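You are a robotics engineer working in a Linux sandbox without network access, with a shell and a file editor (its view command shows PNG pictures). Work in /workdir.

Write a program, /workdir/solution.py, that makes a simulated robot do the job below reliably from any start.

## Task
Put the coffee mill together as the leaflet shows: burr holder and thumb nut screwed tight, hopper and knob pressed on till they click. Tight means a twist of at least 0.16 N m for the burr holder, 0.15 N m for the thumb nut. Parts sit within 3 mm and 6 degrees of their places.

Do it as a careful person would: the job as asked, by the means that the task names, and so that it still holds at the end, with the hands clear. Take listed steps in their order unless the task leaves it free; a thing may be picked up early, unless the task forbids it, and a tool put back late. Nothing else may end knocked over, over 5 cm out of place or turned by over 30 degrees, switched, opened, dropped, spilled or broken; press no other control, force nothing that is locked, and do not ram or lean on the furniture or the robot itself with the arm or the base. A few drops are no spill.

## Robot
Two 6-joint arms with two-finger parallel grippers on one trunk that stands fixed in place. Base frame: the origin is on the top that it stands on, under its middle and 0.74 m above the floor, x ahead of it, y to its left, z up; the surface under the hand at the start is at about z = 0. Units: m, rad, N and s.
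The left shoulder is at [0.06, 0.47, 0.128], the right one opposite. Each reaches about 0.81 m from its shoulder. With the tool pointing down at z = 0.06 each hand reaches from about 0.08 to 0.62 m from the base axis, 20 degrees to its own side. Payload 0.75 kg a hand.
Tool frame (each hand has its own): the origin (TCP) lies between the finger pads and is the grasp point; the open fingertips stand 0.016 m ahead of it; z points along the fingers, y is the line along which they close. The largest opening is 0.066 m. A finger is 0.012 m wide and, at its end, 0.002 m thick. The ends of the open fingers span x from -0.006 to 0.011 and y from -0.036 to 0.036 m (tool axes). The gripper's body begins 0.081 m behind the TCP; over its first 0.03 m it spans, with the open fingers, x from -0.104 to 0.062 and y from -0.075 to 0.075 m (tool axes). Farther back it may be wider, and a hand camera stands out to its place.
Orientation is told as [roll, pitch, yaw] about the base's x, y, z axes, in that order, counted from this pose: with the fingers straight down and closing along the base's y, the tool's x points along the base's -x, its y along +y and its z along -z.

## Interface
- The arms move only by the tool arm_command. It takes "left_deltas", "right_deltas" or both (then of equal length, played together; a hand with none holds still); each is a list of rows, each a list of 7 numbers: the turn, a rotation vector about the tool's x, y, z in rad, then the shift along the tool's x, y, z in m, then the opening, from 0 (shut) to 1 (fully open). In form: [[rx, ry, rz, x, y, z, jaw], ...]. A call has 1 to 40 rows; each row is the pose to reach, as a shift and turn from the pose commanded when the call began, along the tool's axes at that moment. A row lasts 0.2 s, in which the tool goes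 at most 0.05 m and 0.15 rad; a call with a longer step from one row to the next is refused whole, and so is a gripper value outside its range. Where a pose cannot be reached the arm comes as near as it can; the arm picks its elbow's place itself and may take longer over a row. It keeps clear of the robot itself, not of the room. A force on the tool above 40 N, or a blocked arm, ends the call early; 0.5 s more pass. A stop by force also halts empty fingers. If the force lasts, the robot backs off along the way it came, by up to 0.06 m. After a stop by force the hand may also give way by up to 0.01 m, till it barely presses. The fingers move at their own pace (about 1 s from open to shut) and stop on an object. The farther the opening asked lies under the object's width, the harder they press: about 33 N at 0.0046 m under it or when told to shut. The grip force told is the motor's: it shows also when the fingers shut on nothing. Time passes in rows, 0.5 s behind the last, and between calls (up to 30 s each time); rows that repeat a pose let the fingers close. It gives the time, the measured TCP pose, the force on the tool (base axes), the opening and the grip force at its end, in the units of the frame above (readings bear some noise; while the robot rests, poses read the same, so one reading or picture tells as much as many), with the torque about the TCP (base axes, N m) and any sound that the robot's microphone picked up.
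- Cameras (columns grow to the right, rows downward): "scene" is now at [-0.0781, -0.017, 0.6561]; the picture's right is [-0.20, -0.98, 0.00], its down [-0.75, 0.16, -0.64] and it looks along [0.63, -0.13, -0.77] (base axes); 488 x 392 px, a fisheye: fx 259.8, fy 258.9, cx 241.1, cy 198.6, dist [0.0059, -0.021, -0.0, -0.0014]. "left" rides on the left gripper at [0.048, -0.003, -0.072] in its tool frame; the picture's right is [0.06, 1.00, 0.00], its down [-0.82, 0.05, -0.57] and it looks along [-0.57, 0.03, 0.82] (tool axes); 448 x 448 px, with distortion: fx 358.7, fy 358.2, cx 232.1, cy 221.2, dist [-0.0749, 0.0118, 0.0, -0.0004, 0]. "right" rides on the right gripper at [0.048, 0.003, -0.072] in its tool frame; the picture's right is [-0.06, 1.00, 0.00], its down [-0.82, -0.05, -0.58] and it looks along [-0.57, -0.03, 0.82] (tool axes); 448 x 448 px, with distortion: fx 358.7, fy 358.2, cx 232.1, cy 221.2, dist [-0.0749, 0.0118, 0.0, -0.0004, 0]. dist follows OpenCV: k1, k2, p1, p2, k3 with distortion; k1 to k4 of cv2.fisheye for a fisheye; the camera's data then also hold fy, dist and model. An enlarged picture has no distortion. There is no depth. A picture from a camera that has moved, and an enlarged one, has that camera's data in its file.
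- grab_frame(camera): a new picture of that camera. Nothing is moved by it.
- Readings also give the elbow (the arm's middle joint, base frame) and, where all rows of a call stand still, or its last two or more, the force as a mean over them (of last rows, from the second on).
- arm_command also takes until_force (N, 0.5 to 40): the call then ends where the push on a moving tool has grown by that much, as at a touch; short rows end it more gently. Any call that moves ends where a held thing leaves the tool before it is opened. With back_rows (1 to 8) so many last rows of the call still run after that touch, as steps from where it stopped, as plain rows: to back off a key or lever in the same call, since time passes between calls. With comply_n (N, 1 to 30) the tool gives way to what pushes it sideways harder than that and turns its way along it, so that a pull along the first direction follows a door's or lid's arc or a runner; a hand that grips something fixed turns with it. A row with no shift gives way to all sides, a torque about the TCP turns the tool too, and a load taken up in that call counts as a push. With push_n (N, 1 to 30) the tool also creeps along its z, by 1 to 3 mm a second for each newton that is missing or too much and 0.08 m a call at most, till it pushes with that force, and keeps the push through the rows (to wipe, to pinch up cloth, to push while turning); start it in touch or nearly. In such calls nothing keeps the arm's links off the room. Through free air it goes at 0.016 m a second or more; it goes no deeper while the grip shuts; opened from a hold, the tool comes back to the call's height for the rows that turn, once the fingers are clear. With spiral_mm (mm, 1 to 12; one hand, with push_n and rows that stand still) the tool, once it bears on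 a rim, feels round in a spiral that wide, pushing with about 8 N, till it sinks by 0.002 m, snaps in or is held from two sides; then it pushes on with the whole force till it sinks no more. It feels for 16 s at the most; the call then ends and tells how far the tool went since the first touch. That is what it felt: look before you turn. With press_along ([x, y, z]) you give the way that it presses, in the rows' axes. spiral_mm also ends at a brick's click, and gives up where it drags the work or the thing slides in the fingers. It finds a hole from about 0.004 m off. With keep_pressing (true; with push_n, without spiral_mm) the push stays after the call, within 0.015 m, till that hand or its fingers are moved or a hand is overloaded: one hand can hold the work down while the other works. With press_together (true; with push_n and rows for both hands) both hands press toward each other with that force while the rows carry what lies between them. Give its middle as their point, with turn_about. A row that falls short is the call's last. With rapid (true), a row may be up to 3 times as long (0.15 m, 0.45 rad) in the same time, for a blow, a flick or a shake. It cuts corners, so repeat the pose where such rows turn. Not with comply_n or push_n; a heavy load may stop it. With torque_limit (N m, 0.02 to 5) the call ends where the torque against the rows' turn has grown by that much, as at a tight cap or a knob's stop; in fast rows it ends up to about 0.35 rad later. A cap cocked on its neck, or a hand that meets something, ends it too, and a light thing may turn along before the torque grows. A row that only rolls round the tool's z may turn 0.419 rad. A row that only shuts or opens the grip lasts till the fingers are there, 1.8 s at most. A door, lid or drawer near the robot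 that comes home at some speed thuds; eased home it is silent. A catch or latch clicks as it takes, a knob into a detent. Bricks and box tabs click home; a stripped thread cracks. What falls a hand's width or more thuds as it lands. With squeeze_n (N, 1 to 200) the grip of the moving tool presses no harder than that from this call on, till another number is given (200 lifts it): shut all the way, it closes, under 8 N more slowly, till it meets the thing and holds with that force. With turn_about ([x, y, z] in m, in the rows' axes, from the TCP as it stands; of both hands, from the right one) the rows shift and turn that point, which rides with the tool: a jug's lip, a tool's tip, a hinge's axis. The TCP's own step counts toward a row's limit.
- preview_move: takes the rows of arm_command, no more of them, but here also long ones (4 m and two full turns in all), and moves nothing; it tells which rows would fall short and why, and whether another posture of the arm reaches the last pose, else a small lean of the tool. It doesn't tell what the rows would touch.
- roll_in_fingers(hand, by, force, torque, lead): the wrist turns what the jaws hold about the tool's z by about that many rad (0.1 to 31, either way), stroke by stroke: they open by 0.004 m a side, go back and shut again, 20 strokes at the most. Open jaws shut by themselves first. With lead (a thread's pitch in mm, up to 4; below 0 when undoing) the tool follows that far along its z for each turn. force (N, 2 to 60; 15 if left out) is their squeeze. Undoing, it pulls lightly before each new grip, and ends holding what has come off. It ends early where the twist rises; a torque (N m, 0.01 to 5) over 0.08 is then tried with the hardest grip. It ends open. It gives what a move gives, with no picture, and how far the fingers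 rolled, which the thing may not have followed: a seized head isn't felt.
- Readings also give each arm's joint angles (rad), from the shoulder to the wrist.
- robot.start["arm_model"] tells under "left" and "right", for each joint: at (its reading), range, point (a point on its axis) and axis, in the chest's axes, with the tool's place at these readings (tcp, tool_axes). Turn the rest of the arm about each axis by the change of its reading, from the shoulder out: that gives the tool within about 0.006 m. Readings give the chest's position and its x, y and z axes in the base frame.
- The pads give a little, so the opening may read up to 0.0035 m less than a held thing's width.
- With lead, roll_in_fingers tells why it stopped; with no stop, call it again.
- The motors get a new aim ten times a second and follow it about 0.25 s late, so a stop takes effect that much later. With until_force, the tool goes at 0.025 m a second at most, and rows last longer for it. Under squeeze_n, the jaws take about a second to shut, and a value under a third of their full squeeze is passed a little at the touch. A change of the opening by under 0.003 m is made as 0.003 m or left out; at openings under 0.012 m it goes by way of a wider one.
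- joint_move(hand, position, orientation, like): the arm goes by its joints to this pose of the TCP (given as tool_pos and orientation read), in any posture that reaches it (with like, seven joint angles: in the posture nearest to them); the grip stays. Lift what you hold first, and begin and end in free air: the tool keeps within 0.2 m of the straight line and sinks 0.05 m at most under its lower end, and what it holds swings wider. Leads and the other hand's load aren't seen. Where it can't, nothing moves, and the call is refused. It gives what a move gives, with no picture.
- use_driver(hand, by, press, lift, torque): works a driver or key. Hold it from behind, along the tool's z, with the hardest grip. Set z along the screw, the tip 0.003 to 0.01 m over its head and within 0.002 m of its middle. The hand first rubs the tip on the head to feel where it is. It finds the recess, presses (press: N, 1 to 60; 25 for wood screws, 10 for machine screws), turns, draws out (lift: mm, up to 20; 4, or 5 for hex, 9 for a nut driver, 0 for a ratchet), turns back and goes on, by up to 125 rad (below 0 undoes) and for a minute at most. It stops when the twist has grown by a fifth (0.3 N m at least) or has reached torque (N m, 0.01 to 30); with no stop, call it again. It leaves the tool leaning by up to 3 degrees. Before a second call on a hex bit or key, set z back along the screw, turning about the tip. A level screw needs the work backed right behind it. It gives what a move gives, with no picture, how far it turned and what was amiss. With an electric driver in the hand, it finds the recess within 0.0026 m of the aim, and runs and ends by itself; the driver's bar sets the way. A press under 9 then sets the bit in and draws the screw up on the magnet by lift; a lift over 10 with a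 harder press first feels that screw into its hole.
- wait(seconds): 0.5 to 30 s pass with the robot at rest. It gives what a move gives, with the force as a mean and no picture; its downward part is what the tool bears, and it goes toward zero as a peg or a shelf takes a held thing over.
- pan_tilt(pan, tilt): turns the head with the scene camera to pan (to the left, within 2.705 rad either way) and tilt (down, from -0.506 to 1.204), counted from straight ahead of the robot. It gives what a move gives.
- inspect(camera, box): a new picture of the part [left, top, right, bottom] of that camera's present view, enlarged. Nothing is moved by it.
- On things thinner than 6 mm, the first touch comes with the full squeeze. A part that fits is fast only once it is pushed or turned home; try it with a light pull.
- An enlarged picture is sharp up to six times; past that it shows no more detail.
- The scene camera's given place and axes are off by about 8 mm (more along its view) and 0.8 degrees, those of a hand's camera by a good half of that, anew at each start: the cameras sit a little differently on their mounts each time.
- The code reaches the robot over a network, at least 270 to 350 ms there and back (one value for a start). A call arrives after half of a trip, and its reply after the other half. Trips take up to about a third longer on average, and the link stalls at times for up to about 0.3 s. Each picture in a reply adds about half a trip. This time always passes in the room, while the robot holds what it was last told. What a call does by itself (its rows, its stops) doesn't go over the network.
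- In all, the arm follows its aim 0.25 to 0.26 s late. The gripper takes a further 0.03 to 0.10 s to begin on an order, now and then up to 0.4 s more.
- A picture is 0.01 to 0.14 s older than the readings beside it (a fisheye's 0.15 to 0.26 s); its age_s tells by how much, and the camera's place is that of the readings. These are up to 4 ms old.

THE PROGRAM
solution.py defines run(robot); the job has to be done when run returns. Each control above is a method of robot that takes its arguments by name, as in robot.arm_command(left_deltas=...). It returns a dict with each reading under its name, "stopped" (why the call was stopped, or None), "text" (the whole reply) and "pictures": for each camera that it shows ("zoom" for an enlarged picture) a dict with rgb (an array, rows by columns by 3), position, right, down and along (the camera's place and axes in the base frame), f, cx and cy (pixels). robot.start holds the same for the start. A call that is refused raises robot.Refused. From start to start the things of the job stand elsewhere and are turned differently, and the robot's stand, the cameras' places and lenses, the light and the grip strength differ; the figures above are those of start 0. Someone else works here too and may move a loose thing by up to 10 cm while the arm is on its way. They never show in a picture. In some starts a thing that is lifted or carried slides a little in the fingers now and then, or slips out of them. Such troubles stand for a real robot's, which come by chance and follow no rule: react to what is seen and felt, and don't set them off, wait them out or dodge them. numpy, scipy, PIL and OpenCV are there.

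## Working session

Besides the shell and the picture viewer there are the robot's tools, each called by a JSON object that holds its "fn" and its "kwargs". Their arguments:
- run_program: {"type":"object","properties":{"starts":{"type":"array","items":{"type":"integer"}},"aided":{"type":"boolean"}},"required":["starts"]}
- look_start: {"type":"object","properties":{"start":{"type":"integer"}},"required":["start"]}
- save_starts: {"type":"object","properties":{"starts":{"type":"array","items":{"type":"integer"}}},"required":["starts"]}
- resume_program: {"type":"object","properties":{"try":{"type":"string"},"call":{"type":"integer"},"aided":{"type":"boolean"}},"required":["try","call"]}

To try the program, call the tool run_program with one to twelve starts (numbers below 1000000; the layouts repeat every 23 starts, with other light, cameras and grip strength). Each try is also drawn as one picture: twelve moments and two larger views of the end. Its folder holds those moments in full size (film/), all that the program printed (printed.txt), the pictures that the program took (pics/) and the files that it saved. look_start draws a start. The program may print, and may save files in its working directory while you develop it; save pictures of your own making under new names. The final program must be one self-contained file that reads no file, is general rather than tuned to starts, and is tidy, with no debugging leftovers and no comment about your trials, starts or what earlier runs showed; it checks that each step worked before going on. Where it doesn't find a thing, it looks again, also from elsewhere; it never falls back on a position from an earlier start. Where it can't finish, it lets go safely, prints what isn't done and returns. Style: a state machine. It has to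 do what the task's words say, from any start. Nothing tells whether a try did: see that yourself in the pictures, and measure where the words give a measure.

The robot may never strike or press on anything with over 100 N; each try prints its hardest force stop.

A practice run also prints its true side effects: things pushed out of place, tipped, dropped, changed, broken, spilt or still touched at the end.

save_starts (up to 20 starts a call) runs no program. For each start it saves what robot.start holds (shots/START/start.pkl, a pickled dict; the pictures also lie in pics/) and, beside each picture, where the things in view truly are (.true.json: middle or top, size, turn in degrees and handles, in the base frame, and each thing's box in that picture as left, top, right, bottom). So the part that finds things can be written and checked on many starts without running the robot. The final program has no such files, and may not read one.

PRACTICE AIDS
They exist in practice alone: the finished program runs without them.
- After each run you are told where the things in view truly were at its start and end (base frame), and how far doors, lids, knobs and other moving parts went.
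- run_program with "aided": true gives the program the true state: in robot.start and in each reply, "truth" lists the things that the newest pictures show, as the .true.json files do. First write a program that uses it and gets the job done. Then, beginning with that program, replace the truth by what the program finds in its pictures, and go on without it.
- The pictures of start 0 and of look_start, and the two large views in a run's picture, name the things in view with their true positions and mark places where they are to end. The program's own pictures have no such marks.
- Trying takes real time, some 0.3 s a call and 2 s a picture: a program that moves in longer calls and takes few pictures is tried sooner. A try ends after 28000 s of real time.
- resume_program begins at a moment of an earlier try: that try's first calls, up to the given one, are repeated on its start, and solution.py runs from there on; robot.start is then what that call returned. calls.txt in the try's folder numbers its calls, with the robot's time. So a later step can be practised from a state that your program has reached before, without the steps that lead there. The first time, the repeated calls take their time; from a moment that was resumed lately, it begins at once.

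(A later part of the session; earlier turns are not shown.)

```bash
cd /workdir && ls && wc -l src/* && cat src/70_job.py
```

```text
dev
final_044.py
pics
runs
shots
solution.py
src
src_028
src_029
src_030
src_036
src_040
src_041
src_043
src_044
start0
  115 src/10_geometry.py
  145 src/20_shapes.py
  353 src/30_belief.py
  276 src/40_arm.py
  411 src/50_bench.py
  179 src/60_finder.py
  494 src/70_job.py
 1973 total
# --------------------------------------------------------------- the job

@dataclass
class Thread:
    pitch: float  # mm
    push: float  # N, while it runs
    hold: float  # N, while it is tightened; this keeps the jar from turning on the table
    opening: float  # mm, between the strokes


THREADS = {'holder': Thread(4, 13, 26, 62), 'nut': Thread(1, 2, 2, 36)}
SEAT_TWIST, TIGHT_TWIST = 0.18, 0.23
TOUCH = 18  # N, more than the joints' friction shows
MOST_SETBACKS = 12
PIN = np.array([SPECS['knob'].x * MM, 0, 0])
State = Enum('State', 'START SEARCH CALIBRATE PREPARE PICK INSERT CHECK FASTEN FINISH '
                      'RECOVER EXAMINE SET_DOWN GIVE_UP END')
CARRYING = State.SET_DOWN, State.INSERT


class Job:
    """The state machine. Each state is a method that gives the next state or raises Trouble."""

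    def __init__(self, robot):
        self.bench = Bench(robot)
        self.finder, self.link, self.parts = Finder(self.bench), self.bench.link, self.bench.parts
        self.to_do, self.uncalibrated = list(self.parts.values()), list(self.bench.arms)
        self.worker, self.helper = self.bench.arms
        self.state, self.failed, self.setbacks, self.grip, self.fastened = State.START, None, 0, None, False

    @property
    def part(self):
        return self.to_do[0]

    def run(self):
        while self.state is not State.END:
            dev_state(self)  #DEV
            try:
                self.state = getattr(self, self.state.name.lower())()
            except (Trouble, ArithmeticError, LookupError, ValueError) as trouble:
                dev_trace(trouble)  #DEV
                self.state = self.retry(State.RECOVER, trouble)

    def retry(self, state, reason):
        """Goes on with this state after a setback, unless there have been too many."""
        print(f'{self.state.name.lower()}: {reason}')
        dev_log(self.bench, 'TROUBLE', reason)  #DEV
        self.setbacks += 1
        if self.state is State.GIVE_UP:
            return State.END
        if self.state is not State.RECOVER:
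            self.failed = self.state
        return state if self.setbacks <= MOST_SETBACKS else State.GIVE_UP

    # States

    def start(self):
        """Takes the hands out of the head's view and finds the trays."""
        for arm in self.bench.arms:
            arm.swing(arm.q)
        for arm in self.bench.arms:
            self.bench.rest(arm)
        if self.finder.head is None:
            self.finder.aim_head()
        self.finder.find_trays()
        return State.SEARCH

    def search(self):
        """Finds the loose parts."""
        for arm in self.bench.arms:
            self.bench.rest(arm)
        self.finder.survey()
        if self.part.shape is None:
            self.finder.scout(self.part)
        if self.part.shape is None:
            self.part.upset = True
            raise Trouble(f'the {self.part.name} is nowhere to be seen')
        return State.CALIBRATE if self.uncalibrated else State.EXAMINE if self.part.upset else State.PREPARE

    def calibrate(self):
        """Learns where each hand and its camera truly are, then picks the place to build the mill."""
        bench = self.bench
        while self.uncalibrated:
            arm = self.uncalibrated[0]
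            bench.calibrate_camera(arm)
            known = [part for part in bench.loose_parts() if part.shape]
            nearest = min(known, key=lambda part: np.linalg.norm(part.pose().p - arm.shoulder)).pose().p
            group = [part for part in known if np.linalg.norm(part.pose().p - nearest) < 0.16]
            group.sort(key=lambda part: -part.width)
            middle = np.mean([part.pose().p for part in group], 0)
            before, good_looks = bench.belief.snapshot(), 0
            for aside, down in ((0, 70), (-70, 60), (70, 60)):
                yaw = bearing(middle - arm.shoulder) + aside * DEG
                bench.travel(arm, bench.looking_pose(arm, middle, yaw, down * DEG, 0.26))
                good_looks += bool(bench.study(arm, group, 0.03))
            if good_looks < 2:
                bench.belief.restore(before)
                arm.loosen(JOINT_OFFSETS)
                raise Trouble(f'the {arm.side} camera does not show the parts')
            bench.rest(arm)
            self.uncalibrated.pop(0)
        bench.rims = self.finder.rims()
        others = cKDTree(bench.obstacles(*(arm.tool for arm in bench.arms))[:, :2])
        spots = np.array([(x, y, 0) for x in (160, 155, 150, 145) for y in range(-30, 31, 10)]) * MM
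        cost = np.linalg.norm(spots - (0.16, 0, 0), axis=1) + 5 * np.maximum(0.04 - others.query(spots[:, :2])[0], 0)
        bench.spot.place(None, Pose(p=spots[cost.argmin()]), slack())
        return State.PREPARE

    def prepare(self):
        """Chooses the hand for the part; the other one watches. Nut and knob need the crank where it can get at it."""
        bench, part = self.bench, self.part
        if part.shape is None:
            return State.SEARCH
        self.worker, self.grip = bench.plan_grip(part, [self.worker] if part.parent else bench.arms)
        self.helper, self.fastened = bench.other(self.worker), False
        bench.watch(self.helper)
        if part.name == 'nut' and part.parent is None:
            self.aim_crank(self.parts['crank'], bearing(self.helper.shoulder - self.parts['jar'].pose().p))
        elif part.name == 'knob' and part.parent is None:
            self.aim_crank(self.parts['nut'], 0.0)
        return State.PICK

    def pick(self):
        """Goes over the part, makes sure that nothing has been moved, and takes it."""
        bench, arm, part = self.bench, self.worker, self.part
        known = [loose for loose in bench.loose_parts() if loose.shape]
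        bench.hover(arm, part, self.grip)
        self.finder.review(arm.camera.look())
        gone = [loose.name for loose in known if loose.shape is None]
        if gone:
            return self.retry(State.SEARCH, f'not in its place any more: {", ".join(gone)}')
        self.grip = bench.plan_grip(part, [arm])[1]
        bench.hover(arm, part, self.grip)
        part.taken_at = part.pose() if part.parent is None else part.taken_at
        bench.take(arm, part, self.grip)
        part.attach(arm.tool, slack(1, 0.5, 0.8, 2))
        bench.study(arm, [part])
        return State.SET_DOWN if part.fallen() else State.INSERT

    def insert(self):
        """Carries the part to the mill, lines it up with both cameras and lowers it into its place."""
        bench, arm, part, spec = self.bench, self.worker, self.part, self.part.spec
        bench.withdraw(arm)
        spin = self.choose_spin()
        bench.travel(arm, self.holding(spec.gates[0] * MM + 14 * MM, spin))
        part.loosen(slack(2, 2, 4, 4))
        if part.name == 'crank':
            part.base.loosen(slack(spin=15))
        if not self.look():
            return self.retry(State.SET_DOWN, f'the {part.name} has turned in the {arm.side} hand')
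        self.link.heard = ''
        for gate in spec.gates:
            self.line_up((gate + 3) * MM, spin)
            if gate != spec.gates[-1]:
                self.lower((gate - 3) * MM, spin)
        for height in between(np.array(spec.gates[-1] + 3.0), np.array(spec.rest - 0.5), 5.5)[1:]:
            spin = self.lower(height * MM, spin)
        bench.let_go(arm, part.base)
        part.loosen(slack(0, 1.5, 6 if part.name == 'crank' else 1.5))
        bench.withdraw(arm)
        return State.CHECK

    def check(self):
        """Looks how the part sits, and decides whether to take it again, fasten it or go on."""
        part, spec = self.part, self.part.spec
        if part.parent is not part.base:
            return State.PREPARE
        if not self.look():
            part.forget()
            raise Trouble(f'the {part.name} is not on the mill')
        if spec.period:
            self.bench.find_spin(self.worker.camera.look(part.cloud(), 6 * MM), part)
        seating = part.seating()
        height, aside = seating.p[2] / MM, np.linalg.norm(seating.p[:2]) / MM
        dev_log(self.bench, 'SEATING', part.name, self.fastened, ps(seating))  #DEV
        amiss = aside > spec.stray or height > spec.rest + 3.5 or seating.lean > spec.sag * DEG
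        if amiss and not self.fastened:
            return self.retry(State.PREPARE, f'the {part.name} does not sit right')
        if self.fastened and height > spec.seat + 2.5:
            self.fastened = False
            raise Trouble(f'the {part.name} stands {height - spec.seat:.1f} mm over its seat')
        if spec.seat < spec.rest and not self.fastened:
            return State.FASTEN
        self.note_fitted(self.to_do.pop(0))
        self.setbacks, self.fastened = 0, False
        return State.PREPARE if self.to_do else State.FINISH

    def fasten(self):
        {'holder': self.screw, 'hopper': self.press_hopper, 'nut': self.screw_nut, 'knob': self.pinch_knob}[
            self.part.name]()
        self.fastened = True
        return State.CHECK

    def recover(self):
        """Frees the hands after a setback and looks for the mill; only a part being carried stays in the fingers."""
        bench = self.bench
        for arm in (self.worker, self.helper):
            if arm.load and self.failed not in CARRYING:
                bench.let_go(arm, arm.load.base)
            elif not arm.load:
                wide = arm.is_level() or not self.to_do
                arm.open(FULL_OPENING if wide else max(arm.width, self.part.spec.opening * MM))
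            bench.withdraw(arm)
        if self.uncalibrated:
            return State.START
        bench.watch(self.helper)
        if bench.mill() and not bench.study(self.helper, bench.mill()):
            self.finder.find_mill(self.helper)
        if self.worker.load:
            return self.failed
        if self.failed is State.INSERT and not self.part.shape and np.linalg.norm(self.part.seating().p[:2]) < 0.02:
            # It has slipped out right over its place, and may have fallen into it.
            self.part.found(self.part.over_place(self.part.spec.rest * MM, self.part.seating().yaw), slack())
            self.part.attach(self.part.base, slack(2, 5, 4, 10))
        return State.CHECK if self.to_do else State.FINISH

    def examine(self):
        """Has a close look at a part that may have fallen over, to tell how it lies."""
        part, middle = self.part, self.part.cloud().mean(0)
        arm = min(self.bench.arms, key=lambda arm: np.linalg.norm(middle - arm.shoulder))
        part.forget()
        self.finder.peer(arm, middle, 0.1, len(part.not_at) % 2 * 40 * DEG)
        if part.shape is None:
            part.not_at.append(middle)
            return self.retry(State.SEARCH, f'the {part.name} is not where it seemed to be')
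        return State.PREPARE

    def set_down(self):
        """Lays the held part in the yard; if it has been taken aslant there, it is tipped up by a quarter turn."""
        bench, arm, part = self.bench, self.worker, self.part
        pitch = -np.arcsin(self.grip.R[2, 0])
        turned = abs(pitch) < 0.1 and self.grip.R[0, 0] > 0
        tool = bench.yard(arm, part) @ hand_pose((0, 0, 0), np.pi * turned, TIP_TO if pitch < -0.1 else pitch)

        def over_table(cloud, clear):
            return tool.shifted((clear - tool.world(cloud)[:, 2].min()) * UP)

        arm.go(bench.raised(arm, arm.tool.pose(), 0.03), step=0.01, push=0)
        bench.travel(arm, over_table(bench.moving_cloud(arm), 0.05))
        part.loosen(slack(2, 2, 4, 4))
        if bench.study(arm, [part]):
            arm.go(over_table(bench.moving_cloud(arm), 6 * MM))
            goal = over_table(bench.moving_cloud(arm), -1 * MM)
        else:
            goal = over_table(arm.tool.shape.cloud, 3 * MM)
        arm.go(goal, step=0.004, push=0, until_force=TOUCH)
        dev_log(bench, 'set down', ps(part.pose()), dev_force(bench, arm))  #DEV
        part.upset = True
        bench.let_go(arm, None)
        bench.withdraw(arm)
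        return self.retry(State.EXAMINE, f'the {part.name} has to be taken anew')

    def finish(self):
        """Takes the hands away and has a last look at the whole mill."""
        outer = [self.parts[name] for name in ('hopper', 'holder', 'crank', 'nut', 'knob')]
        seen = set()
        for arm in (self.helper, self.worker):
            self.bench.watch(arm)
            seen.update(self.bench.study(arm, outer))
        for arm in self.bench.arms:
            self.bench.rest(arm)
        missing = [part.name for part in outer if part not in seen]
        print(f'Not seen in place at the end: {", ".join(missing)}' if missing else 'The mill is put together.')
        return State.END

    def give_up(self):
        """Says what is left to do, puts a held part back and takes the hands away."""
        print('Not done:', ', '.join(part.name for part in self.to_do) or 'the last look')
        bench, arm = self.bench, self.worker
        if arm.load and self.failed in CARRYING:
            goal = arm.load.taken_at @ arm.load.value.inverse()
            bench.withdraw(arm)
            bench.travel(arm, bench.raised(arm, goal, 0.04))
            arm.go(goal, step=0.008, push=0)
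        if arm.load:
            bench.let_go(arm, None)
        for arm in (self.worker, self.helper):
            bench.withdraw(arm)
            bench.rest(arm)
        return State.END

    # Putting a part on

    def look(self):
        """Looks at the part and at what it goes on with both hands' cameras; tells whether the part was seen."""
        marks = self.marks()
        seen = {part for arm in (self.helper, self.worker) for part in self.bench.study(arm, marks + [self.part])}
        if marks and seen.isdisjoint(marks):
            raise Trouble('the mill is not in its place')
        return self.part in seen

    def marks(self):
        return [self.parts[name] for name in self.part.spec.marks]

    def holding(self, height, spin):
        """The tool's pose that holds the part at this height over its place."""
        return self.part.over_place(height, spin) @ self.part.value.inverse()

    def choose_spin(self):
        """The part's turn on its base at which the hand's camera looks across the helper's view."""
        spec, arm = self.part.spec, self.worker
        spins = np.arange(0, 360, spec.key or 15) * DEG
        for spin in sorted(spins, key=lambda s: self.holding(0, s).R[0, 0]):
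            highest, lowest = (self.holding(z * MM, spin) for z in (spec.gates[0] + 16, spec.seat))
            if arm.reaches(highest, lowest, roll=ROLL_RANGE - 0.2):
                return spin
        raise Trouble(f'the {arm.side} hand cannot bring the {self.part.name} to the mill')

    def line_up(self, height, spin):
        for attempt in range(7):
            self.worker.go(self.holding(height, spin), step=0.01)
            self.worker.settle(self.holding(height, spin), 0.5 * MM)
            self.look()
            seating = self.part.seating()
            dev_log(self.bench, 'line_up', round(height / MM), ps(seating), 'want', round(spin / DEG))  #DEV
            askew = abs(wrap(seating.yaw - spin)) if self.part.spec.key else 0
            error = max(np.linalg.norm(seating.p[:2]) / (0.45 * MM), abs(seating.p[2] - height) / (1.5 * MM),
                        seating.lean / (1.2 * DEG), askew / (2 * DEG))
            if error < 1 + 0.25 * attempt:
                return
        raise Trouble(f'the {self.part.name} will not line up')

    def lower(self, height, spin):
        """Lowers the part and gives its spin there. A ring that bears on the rim is turned till its lugs sink in."""
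        arm, part, tries = self.worker, self.part, [(spin, 0), (spin, 2)]
        if part.name == 'ring' and height < part.spec.gates[-1] * MM:
            way = np.copysign(DEG, arm.rolled)
            tries = [(spin + way * angle, 0) for angle in (0, 0, -10, -20, *range(0, 180, 10))]
        for spin, push in tries:
            arm.go(self.holding(height, spin), step=0.003, push=push)
            self.bench.study(self.helper, self.marks() + [part])
            dev_log(self.bench, 'lower', round(height / MM, 1), ps(part.seating()), dev_force(self.bench, arm))  #DEV
            if part.seating().p[2] < height + 3.5 * MM:
                return spin
        raise Trouble(f'the {part.name} does not go in')

    def note_fitted(self, part):
        """A fitted part sits true on its base; only the jar may stand anywhere, and the crank sags at first."""
        seat = Pose(part.seating().upright().R, np.array([part.spec.x, 0, part.spec.seat]) * MM)
        across, lean = {'jar': (100, 0.05), 'spindle': (0.3, 0.5), 'crank': (0.3, 20)}.get(part.name, (0.2, 0.2))
        part.tie(seat, slack(across, 0.1, lean, 90))
        part.fitted = True

    # Fastening

    def grip_for_turning(self, part, angle):
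        """The wrist's roll and the grip on a part of the mill from which it can best be turned clockwise by angle."""
        arm = self.worker
        options = [(arm.angles_for(part.stance() @ grip), grip) for grip in map(part.grip, part.spins(5))]
        options = [(arm.roll_sign * q[5], grip) for q, grip in options if q is not None and abs(q[5]) < ROLL_RANGE]
        if not options:
            raise Trouble(f'the {arm.side} hand cannot reach the {part.name}')
        return min(options, key=lambda option: abs(option[0] + angle / 2))

    def take_on_mill(self, part, grip):
        self.bench.hover(self.worker, part, grip, 0.02)
        self.bench.take(self.worker, part, grip)

    def aim_crank(self, handle, heading):
        """Turns the spindle, by the crank's hub or by the nut, till the crank points this way."""
        bench, arm, crank, spindle = self.bench, self.worker, self.parts['crank'], self.parts['spindle']
        for _ in range(3):
            angle = wrap(crank.pose().yaw - heading)
            if abs(angle) < 7 * DEG:
                return
            self.take_on_mill(handle, self.grip_for_turning(handle, angle)[1])
            before = arm.rolled
            arm.roll(np.clip(before + angle, -ROLL_RANGE, ROLL_RANGE) - before, 0.15, 0.12)
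            spindle.nudge([0, 0, 0, 0, 0, before - arm.rolled])
            spindle.loosen(slack(0, 0, 1, 3))
            bench.let_go(arm, spindle)
            self.note_fitted(handle)
            crank.loosen(slack(0, 0.3, 2))
            bench.withdraw(arm)
            for eye in (self.helper, arm):
                bench.study(eye, [self.parts['hopper'], crank])
        raise Trouble('the crank does not turn')

    def screw(self):
        """Screws the part down stroke by stroke till the twist rises at its seat, and tightens it."""
        bench, arm, part, thread = self.bench, self.worker, self.part, THREADS[self.part.name]
        self.take_on_mill(part, self.grip_for_turning(part, 2 * ROLL_RANGE)[1])
        for _ in range(int((part.spec.rest - part.spec.seat) / thread.pitch) + 6):
            turns_left, before = (part.seating().p[2] / MM - part.spec.seat) / thread.pitch, arm.rolled
            arm.press(thread.push)
            seated = arm.roll(ROLL_RANGE - 0.1 - before, 0.3 if turns_left > 2 else 0.08, SEAT_TWIST)
            dev_log(bench, 'stroke', seated, round(turns_left, 2), round(arm.rolled - before, 2), dev_force(bench, arm))  #DEV
            tight = seated and self.tighten(thread)
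            turned = arm.rolled - before
            part.nudge([0, 0, -np.clip(turned / (2 * np.pi), 0, max(turns_left, 0)) * thread.pitch * MM, 0, 0, -turned])
            part.loosen(slack(spin=10 if seated else 2))
            self.parts['jar'].loosen(slack(3 if seated else 1))
            self.parts['spindle'].loosen(slack(0, 0, 0.5, 6 if seated else 3))
            bench.let_go(arm, part.base, thread.opening * MM)
            if tight:
                return bench.withdraw(arm)
            roll, grip = self.grip_for_turning(part, 2 * ROLL_RANGE)
            arm.roll(roll - arm.rolled)
            if not self.look():
                raise Trouble(f'the {part.name} is not on its thread')
            dev_log(bench, 'regrip', ps(part.seating()))  #DEV
            bench.shut_on(arm, part, grip)
        raise Trouble(f'the {part.name} does not come tight')

    def tighten(self, thread):
        """Turns on very slowly; tells whether the part has held more than the twist that makes it tight."""
        arm = self.worker
        room = min(0.6, ROLL_RANGE + 0.05 - arm.rolled)
        if room < 0.1:
            return False
        arm.press(thread.hold)
        before = arm.rolled  #DEV
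        tight = arm.roll(room, 0.02, TIGHT_TWIST)
        dev_log(self.bench, 'tighten', tight, round(arm.rolled - before, 3), dev_force(self.bench, arm))  #DEV
        return tight

    def press_hopper(self):
        """Presses on the hopper's rim with the fingertips, harder and harder, till it clicks."""
        arm, part = self.worker, self.part

        def on_rim(clear):
            return hand_pose(part.pose().world((part.height + clear + TIP) * UP), self.setbacks * 0.7 % np.pi)

        arm.open(52 * MM)
        arm.go(on_rim(4 * MM))
        self.look()
        arm.settle(on_rim(2 * MM))
        arm.go(on_rim(-0.5 * MM), step=0.002, push=0)
        for force in (8, 16, 19, 22, 25, 28, 31, 34):
            if not self.clicked():
                arm.press(force)
                dev_log(self.bench, 'press', force, dev_force(self.bench, arm), self.link.heard)  #DEV
        arm.press(0)
        self.bench.withdraw(arm)
        if not self.clicked():
            raise Trouble('the hopper has not clicked')

    def clicked(self):
        return 'snap' in self.link.heard or 'click' in self.link.heard

    def reach_crank(self, pose_at, opening, parts):
        """Brings the helper's level fingers to the crank's end; pose_at gives their pose so far short of it."""
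        arm = self.helper
        arm.jaw = opening / FULL_OPENING
        self.bench.move(arm, pose_at(0.06))
        seen = self.bench.study(arm, parts)
        for short in (0.04, 0.032):
            arm.go(pose_at(short))
            seen += self.bench.study(arm, parts)
        if self.parts['crank'] not in seen:
            raise Trouble(f'the {arm.side} camera does not show the crank')
        arm.go(pose_at(0), step=0.008)
        self.bench.study(arm, parts)
        arm.settle(pose_at(0), 1 * MM)
        dev_miss(self.bench, arm, pose_at(0), 'level')  #DEV

    def screw_nut(self):
        """The helper's fingers stand on both sides of the crank's end, so that the spindle cannot turn along."""
        crank = self.parts['crank']

        def beside_disc(short):
            out = crank.pose().yaw
            return level_pose(crank.pose().world(PIN + 8 * MM * UP) + short * level(out), out + np.pi, 0)

        self.reach_crank(beside_disc, 36 * MM, [self.parts['hopper'], crank])
        self.screw()
        self.helper.open(FULL_OPENING)
        self.bench.withdraw(self.helper)
        crank.loosen(slack(0, 0.5, 3))
        self.bench.watch(self.helper)

    def pinch_knob(self):
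        """The helper squeezes knob and crank together between its fingers, which puts no load on the mill."""
        crank, knob, arm = self.parts['crank'], self.part, self.helper

        def round_knob(short):
            out = crank.pose().yaw + arm.sign * np.pi / 2
            middle = crank.pose().world(PIN + (knob.spec.seat * MM + knob.height + 1 * MM) / 2 * UP)
            return level_pose(middle + (short + 5 * MM) * level(out), out + np.pi, arm.sign * np.pi / 2)

        self.bench.rest(self.worker)
        self.reach_crank(round_knob, FULL_OPENING, [crank, knob])
        arm.open(0)
        dev_log(self.bench, 'pinch', arm.width, self.link.heard)  #DEV
        arm.open(FULL_OPENING)
        self.bench.withdraw(arm)
        knob.loosen(slack(0.3, 2, 1))
        self.bench.watch(self.worker)
        if not self.clicked():
            raise Trouble('the knob has not clicked')


def run(robot):
    Job(robot).run()
```

```bash
cd /workdir && cp final_044.py solution.py && cat src/40_arm.py && cat dev/t_nut.py && cat dev/x_nut4.py && ls runs
```

```text
# ------------------------------------------------------------------ arms

JOINTS = [0, 1, 3, 4, 5, 6]
FULL_OPENING = 0.066
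TIP = 16 * MM
PLAY = slack(1.0, 1.6, 0.4, 0.35)
JOINT_OFFSETS = np.array([0.6, 0.6, 0.6, 2.0, 1.4, 3.0]) * DEG
STRETCHED_ELBOW, STRAIGHT_WRIST, ROLL_RANGE = 0.33, 0.25, 2.88
STIFFNESS, WRIST_FRICTION = np.array([200, 225, 360, 50, 50, 12]), 0.04


def read_pose(reply, side):
    angles = Rotation.from_euler('xyz', reply[side + '_orientation']).as_matrix()
    return Pose(angles @ FINGERS_DOWN, reply[side + '_tool_pos'])


class Arm(Frame):
    """An arm. Its unknowns are the offsets of its joints; tool and camera hang on it as frames."""

    def __init__(self, belief, link, side):
        self.link, self.side, self.sign = link, side, 1 if side == 'left' else -1
        model, start = link.start['arm_model'][side], link.start
        chest = Pose(np.array(start['chest axes']).T, start['chest position'])
        self.zero = np.array(model['at'])[JOINTS]
        self.limits = np.array(model['range'])[JOINTS] + [0.06, -0.06]
        self.limits[2, 0] = STRETCHED_ELBOW
        self.axes = unit(np.array(model['axis'])[JOINTS] @ chest.R.T)
        self.pivots = chest.world(np.array(model['point'])[JOINTS])
        self.home = chest @ Pose(Rotation.from_matrix(np.array(model['tool_axes']).T).as_matrix(), model['tcp'])
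        self.shoulder, self.roll_sign = self.pivots[1], np.sign(self.axes[5] @ self.home.axis)
        super().__init__(belief, None, np.zeros(6), JOINT_OFFSETS)
        self.read = self.aim = read_pose(start, side)
        self.q = np.array(start[side + '_joint angles'])[JOINTS]
        self.trim = np.zeros((2, 6))
        self.jaw, self.width = 1.0, start[side + '_grip_width']
        self.load, self.load_width = None, 0.0
        self.tool = Frame(belief, self, Pose(), PLAY, hand_shape(self.width))
        self.camera = Camera(belief, link, side, self.tool, self.read, start['pictures'][side], slack(4.5, 5, 0.3, 0.3))

    def chain(self, q):
        """The joints' axes, points on them, and the tool's pose at the angles q."""
        moved, axes, pivots = Pose(), [], []
        for axis, pivot, R in zip(self.axes, self.pivots, turn(self.axes * (q - self.zero)[:, None])):
            axes.append(moved.R @ axis)
            pivots.append(moved.world(pivot))
            moved = moved @ Pose(R, pivot - R @ pivot)
        return np.array(axes), np.array(pivots), moved @ self.home

    def solve(self, goal, q):
        """The angles nearest to q that give the pose, or None."""
        for _ in range(25):
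            axes, pivots, pose = self.chain(q)
            miss = np.r_[goal.p - pose.p, 0.2 * turn_vector(goal.R @ pose.R.T)]
            if np.linalg.norm(miss) < 1e-6:
                return q
            J = np.vstack([np.cross(axes, pose.p - pivots).T, 0.2 * axes.T])
            step = np.linalg.solve(J.T @ J + 1e-6 * np.eye(6), J.T @ miss)
            q = q + step / max(1.0, np.abs(step).max() / 0.4)
        return None

    def pose(self):
        return self.chain(self.q + self.value)[2]

    def tool_at(self, q):
        return self.chain(q + self.value)[2] @ self.tool.value

    def nudge(self, step):
        self.value = self.value + step

    def twists(self):
        axes, pivots, _ = self.chain(self.q + self.value)
        return np.vstack([np.cross(pivots, axes).T, axes.T])

    def update(self, reply):
        """Takes in new readings. What was known of the tool's play fades as the arm moves."""
        read, told = read_pose(reply, self.side), np.array(reply[self.side + '_joint angles'])[JOINTS]
        way = np.linalg.norm(read.p - self.read.p) / 0.15 + np.linalg.norm(turn_vector(read.R @ self.read.R.T)) / 1.5
        q = self.solve(read, told)
        self.read, self.camera.carrier, self.q = read, read, told if q is None else q
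        kept = np.exp(-way - 0.03 * min(way / 0.005, 1))
        self.tool.value = Pose().towards(self.tool.value, kept)
        self.belief.cov[self.tool.slot, :] *= kept
        self.belief.cov[:, self.tool.slot] *= kept
        self.tool.loosen(PLAY * np.sqrt(1 - kept ** 2))
        width = reply[self.side + '_grip_width']
        if abs(width - self.width) > 0.2 * MM:
            self.width, self.tool.shape = width, hand_shape(width)

    def angles_for(self, goal, near=None):
        """The joint readings at which the tool truly has this pose, or None where it is out of reach.

        The wrist bends down for a tool that points down, and up for a level one.
        """
        bend = 1 if goal.axis[2] < -0.4 else -1
        if near is None:
            waist = -self.sign * bearing(goal.p - 0.2 * goal.axis - self.shoulder)
            near = np.array([waist, 0.1, 1.4, 0, 1.6, 0] if bend > 0 else [waist, -0.2, 2.6, 0, -0.85, 0])
            pose = self.chain(near)[2]
            swung = turn_between(pose.axis, goal.axis) @ pose.R
            near[5] = turn_vector(goal.R @ swung.T) @ goal.axis * self.roll_sign
        q = self.solve(goal @ self.tool.value.inverse(), near + self.value)
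        if q is None:
            return None
        q = q - self.value
        fits = np.all((q > self.limits[:, 0]) & (q < self.limits[:, 1])) and bend * q[4] > STRAIGHT_WRIST
        return q if fits else None

    def reaches(self, *goals, roll=ROLL_RANGE):
        return all(q is not None and abs(q[5]) < roll for q in map(self.angles_for, goals))

    def is_level(self):
        return self.q[4] < 0

    def lag(self, q, heading):
        """How far the aim must lie off q against weight and friction, for joints that go this way (-1 to 1)."""
        _, pivots, pose = self.chain(q)
        reach = np.linalg.norm((pose.p - 0.11 * pose.axis - pivots[1])[:2]) - 0.4
        sag = np.array([0, -20 - 60 * reach, -6.5, 0, 0, 0]) * 1e-3
        band = np.array([2.3, 16 + 36 * reach, 6.5, 2.8, 3.5, 3.2]) * 1e-3
        low, high = sag - band + self.trim[0], sag + band + self.trim[1]
        return (high + low) / 2 + heading * np.maximum(high - low, 0) / 2

    def strain(self, q, push):
        """How far the aim must lie off q for the tool to push down with this force."""
        axes, pivots, pose = self.chain(q)
        return np.cross(axes, pose.p - pivots) @ -UP * (push + min(push, 3.0)) / STIFFNESS

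    def command(self, rows, aim, **options):
        """Sends rows that end at aim; gives the reason if not all of them ran."""
        reply = self.link.call('arm_command', **{self.side + '_deltas': [[*row, self.jaw] for row in rows]}, **options)
        short = 'out of reach' in reply['text'] or np.linalg.norm(turn_vector(aim.R @ self.read.R.T)) > 0.25
        self.aim, stop = aim, reply['stopped'] or short and 'it fell short'
        if stop:
            self.swing(self.q)
        if self.load and self.width < max(self.load_width - 10 * MM, 0.5 * self.load_width):
            lost, self.load = self.load, None
            lost.upset = True
            lost.forget()
            raise Trouble(f'the {lost.name} has left the {self.side} hand')
        return stop

    def rows(self, aims):
        rows, last = [], self.aim
        for aim in aims:
            n = int(max(np.linalg.norm(aim.p - last.p) / 0.048, np.linalg.norm(turn_vector(aim.R @ last.R.T)) / 0.145))
            for k in range(n + 1):
                step = self.aim.inverse() @ last.towards(aim, (k + 1) / (n + 1))
                rows.append([*turn_vector(step.R), *step.p])
            last = aim
        return rows

    def follow(self, path, push=None, **stops):
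        """Goes through these joint angles, leading each joint against its friction, and comes to rest there.

        push is the downward force to hold; None says that the way is free, so that the friction can be learnt.
        With stops (until_force), the move may end early.
        """
        aims, heading, turned = [], np.zeros(6), self.q.copy()
        DEV['q0'] = self.q.copy(), self.aim  #DEV
        for i, q in enumerate(path):
            ahead = path[min(i + 1, len(path) - 1)] - turned
            heading = np.where(np.abs(ahead) > 0.6e-3, np.sign(ahead), heading)
            turned = np.where(np.abs(ahead) > 0.6e-3, q, turned)
            aims.append(self.chain(q + self.lag(q, heading) + self.strain(q, push or 0))[2])
        aims += [aims[-1]] * 2 + [self.chain(q + self.lag(q, 0) + self.strain(q, push or 0))[2]]
        while aims:
            n = next((k for k in range(1, len(aims)) if np.linalg.norm(turn_vector(aims[k].R @ self.aim.R.T)) > 2.8),
                     len(aims))
            while n > 1 and len(self.rows(aims[:n])) > 40:
                n = min(n - 1, 36)
            stop = self.command(self.rows(aims[:n]), aims[n - 1], **stops)
            if stop and stops:
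                return
            if stop:
                raise Trouble(f'the {self.side} arm did not get there: {stop}')
            aims = aims[n:]
        dev_follow(self, path, heading, push)  #DEV
        if push is None:
            self.trim[(heading > 0).astype(int), range(6)] += 0.4 * np.abs(heading) * np.clip(q - self.q, -6e-3, 6e-3)
            self.trim = np.clip(self.trim, -8e-3, 8e-3)

    def line(self, start, q, goal, step):
        """Joint angles along a straight way from the pose start (at q) to goal."""
        end = self.angles_for(goal)
        if end is None:
            raise Trouble(f'the {self.side} hand cannot reach {np.round(goal.p, 3)}')
        roll = (end[5] - q[5]) * self.roll_sign
        unrolled = goal @ Pose(about_z(-roll))
        angle = np.linalg.norm(turn_vector(unrolled.R @ start.R.T)) + abs(roll)
        n = int(max(np.linalg.norm(goal.p - start.p) / step, angle / 0.12)) + 1
        path = []
        for k in range(1, n + 1):
            guess = q + (end - q) / (n + 1 - k)
            found = self.angles_for(start.towards(unrolled, k / n) @ Pose(about_z(k / n * roll)), guess)
            q = guess if found is None else found
            path.append(q)
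        return path

    def path(self, goals, step):
        """Joint angles along straight lines through these true poses, easing in at the end."""
        path, start, q = [], self.tool.pose(), self.q
        for goal in goals:
            path += self.line(start, q, goal, step)
            start, q = goal, path[-1]
        if len(path) > 3:
            path[-1:] = [path[-2] + (path[-1] - path[-2]) * share for share in (0.65, 0.92, 1.0)]
        return path

    def go(self, goal, step=0.015, push=None, **stops):
        self.follow(self.path([goal], step), push, **stops)

    def settle(self, goal, within=0.7 * MM):
        """Corrects the tool's pose till it is as near to goal as asked."""
        for _ in range(3):
            miss = goal.inverse() @ self.tool.pose()
            if np.linalg.norm(miss.p * [1, 1, 0.6]) < within and np.linalg.norm(turn_vector(miss.R)) < 0.7 * DEG:
                break
            self.go(goal)

    def press(self, force):
        """Stays where it is and pushes down with this force."""
        self.follow([self.q] * 2, force)

    def roll(self, angle, rate=0.4, limit=None):
        """Turns the wrist alone, clockwise as seen from behind; tells whether it has met the torque limit."""
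        rows, options = int(abs(angle) / rate) + 1, {'torque_limit': limit} if limit else {}
        for steps in np.array_split(np.full(rows, angle / rows), int(max(abs(angle) / 3.0, rows / 38)) + 1):
            turns = np.cumsum([*steps, 0])
            stop = self.command([[0, 0, a, 0, 0, 0] for a in turns], self.aim @ Pose(about_z(turns[-1])), **options)
            if stop and 'torque' not in stop:
                raise Trouble(f'the {self.side} wrist did not turn: {stop}')
            if stop or limit and np.sign(angle) * self.twist() > limit + WRIST_FRICTION:
                return True
        return False

    @property
    def rolled(self):
        """How far the wrist stands turned clockwise from its middle."""
        return self.roll_sign * self.q[5]

    def swing(self, q):
        """Goes by the joints to these angles. This also ties the aim to a known pose."""
        aim = self.chain(q + self.lag(q, 0))[2]
        self.link.call('joint_move', hand=self.side, position=list(aim.p), like=list(np.insert(q, 2, 0.0)),
                       orientation=list(Rotation.from_matrix(aim.R @ FINGERS_DOWN).as_euler('xyz')))
        self.aim = aim

    def open(self, opening):
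        """Opens the fingers this wide; 0 shuts them with all their force."""
        self.jaw = float(np.clip(opening / FULL_OPENING, 0, 1))
        self.command([[0] * 6] * 2, self.aim)

    def twist(self):
        """The torque with which the held thing resists a clockwise turn."""
        return self.link.reply[self.side + '_wrist_torque'][2]


class Link:
    """Passes calls to the robot, hands the readings to the arms and keeps what was heard."""

    def __init__(self, robot):
        self.robot, self.start, self.reply, self.arms, self.heard = robot, robot.start, robot.start, [], ''

    def call(self, name, **arguments):
        try:
            reply = getattr(self.robot, name)(**arguments)
        except self.robot.Refused as refusal:
            raise Trouble(f'{name} was refused: {refusal}') from None
        self.heard += f" {reply['heard']}" if reply.get('heard') else ''
        if 'left_tool_pos' in reply:
            self.reply = reply
            for arm in self.arms:
                arm.update(reply)
        return reply


exec(open('/workdir/dev/lib.py').read())
for d in sorted(glob.glob('/workdir/runs/0[2-4]*')):
    fs=[f for f in sorted(glob.glob(d+'/views/v*.pkl')) if 'nut' in os.path.basename(f)]
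    out=[]
    for f in fs:
        try: b,v,png,tr=load(f)
        except Exception as e: continue
        if 'nut' in tr and 'spindle' in tr and np.hypot(*(np.subtract(tr['nut']['centre'],tr['spindle']['centre'])[:2]))<0.004 and tr['nut']['centre'][2]<0.164:
            x=(int(wrap(tr['nut']['yaw']-tr['spindle']['yaw'],360)),int(round(tr['nut']['centre'][2]*1000)))
            if not out or abs(out[-1][0]-x[0])>1: out.append(x)
    if out: print(os.path.basename(d),out)
_prep=Job.prepare
def _prepare(self):
    self.to_do=[p for p in self.to_do if p.name!='ring']
    return _prep(self)
Job.prepare=_prepare
def _screw(self):
    bench,arm,part,h=self.bench,self.worker,self.part,self.helper
    sp=self.parts['spindle']
    def ns():
        h.camera.look(); t=DEV['truth']; return t['nut']['yaw']-t['spindle']['yaw']
    st=dict(last=ns(),total=0.0)
    dev_log(bench,'PROBE placed',st['last'],DEV['truth']['nut']['centre'])
    def note(tag,expect=0.0):
        T=[arm.twist()]
        if tag in('cw','ccw'):
            self.link.call('wait',seconds=0.5); T.append(arm.twist())
        a=ns(); t=DEV['truth']
        st['total']+=expect+wrap(st['last']-a-expect,360); st['last']=a; st['cs']=wrap(t['crank']['yaw']-t['spindle']['yaw'],90)
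        dev_log(bench,'PROBE',tag,f"rolled {np.degrees(arm.rolled):.1f} T {np.mean(T):.3f} {T} over6 {st['total']-2160:.0f} n-c {wrap(t['nut']['yaw']-t['crank']['yaw'],30):.0f} c-s {st['cs']:.0f} crank {t['crank']['yaw']:.0f} tilt {t['crank']['tilt']} nut {t['nut']['centre'][2]} sp {t['spindle']['centre'][2]}")
    def regrip(t0,angle):
        turned=np.radians(st['total']-t0)
        part.nudge([0,0,-turned/2/np.pi*MM,0,0,-turned]); part.loosen(slack(spin=2)); sp.loosen(slack(0,0,.5,3)); self.parts['jar'].loosen(slack(1))
        bench.let_go(arm, part.base, 36 * MM)
        roll, grip = self.grip_for_turning(part, angle)
        arm.roll(roll - arm.rolled); self.look(); bench.shut_on(arm, part, grip); note('regrip')
    try:
        self.take_on_mill(part, self.grip_for_turning(part, 2 * ROLL_RANGE)[1]); note('gripped')
        while st['total']<2160-125:
            arm.press(2); before=arm.rolled; t0=st['total']
            arm.roll(min(ROLL_RANGE-0.1-before,np.radians(2160-115-st['total'])),0.3,0.18); note('stroke',np.degrees(arm.rolled-before))
            regrip(t0,2*ROLL_RANGE if st['total']<2160-125 else 5.0)
        arm.press(2)
        for mark in (-40,5,35,58,200):
            stuck=0
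            while st['total']-2160<mark and stuck<10 and arm.rolled<ROLL_RANGE:
                t1=st['total']; arm.roll(0.1 if mark==-40 else 0.05,0.025); note('cw'); stuck=stuck+1 if st['total']-t1<1 and arm.twist()>0.15 else 0
            if mark==200 or stuck>=10: break
            t1=st['total']
            for k in range(16):
                arm.roll(-0.045,0.025); note('ccw')
                if st['total']<t1-4 or arm.twist()<-0.3: break
    except Trouble as t: print(t)
    raise StopIteration
Job.screw=_screw
003_start1
004_start2
005_start2
006_start10
006_start13
006_start18
006_start2
007_start2
008_start2
009_start2
010_start2
011_start2
012_start13
012_start2
013_start2
014_start2
015_start2
016_start2
017_start2
018_start2
019_start2
020_start2
021_start2
022_start2
023_start2
024_start2
025_start2
026_start2
027_start6
027_start8
028_start0
028_start13
028_start2
028_start6
028_start8
028_start9
029_start23
029_start24
029_start25
029_start26
029_start27
029_start28
029_start29
029_start30
029_start32
029_start33
029_start34
029_start45
030_start26
030_start27
030_start29
030_start31
030_start34
030_start35
030_start36
030_start37
030_start38
030_start39
030_start40
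030_start45
031_start36
032_start26
032_start36
033_start26
033_start36
034_start0
034_start1
034_start2
034_start3
035_start0
035_start1
035_start2
035_start3
036_start0
036_start1
036_start2
036_start3
037_start10
037_start11
037_start12
037_start4
037_start5
037_start7
038_start4
039_start4
040_start110
040_start111
040_start112
040_start113
040_start114
040_start115
040_start116
040_start117
040_start118
040_start119
040_start120
040_start121
041_start111
041_start122
041_start123
041_start124
041_start125
041_start126
041_start127
041_start128
041_start129
041_start130
041_start131
041_start132
042_start2
042_start3
042_start4
042_start5
042_start8
042_start9
043_start2
044_start133
044_start134
044_start135
044_start136
044_start137
044_start138
044_start139
044_start140
044_start141
044_start142
044_start143
044_start144
045_start2
046_start2
047_start2
048_start2
```

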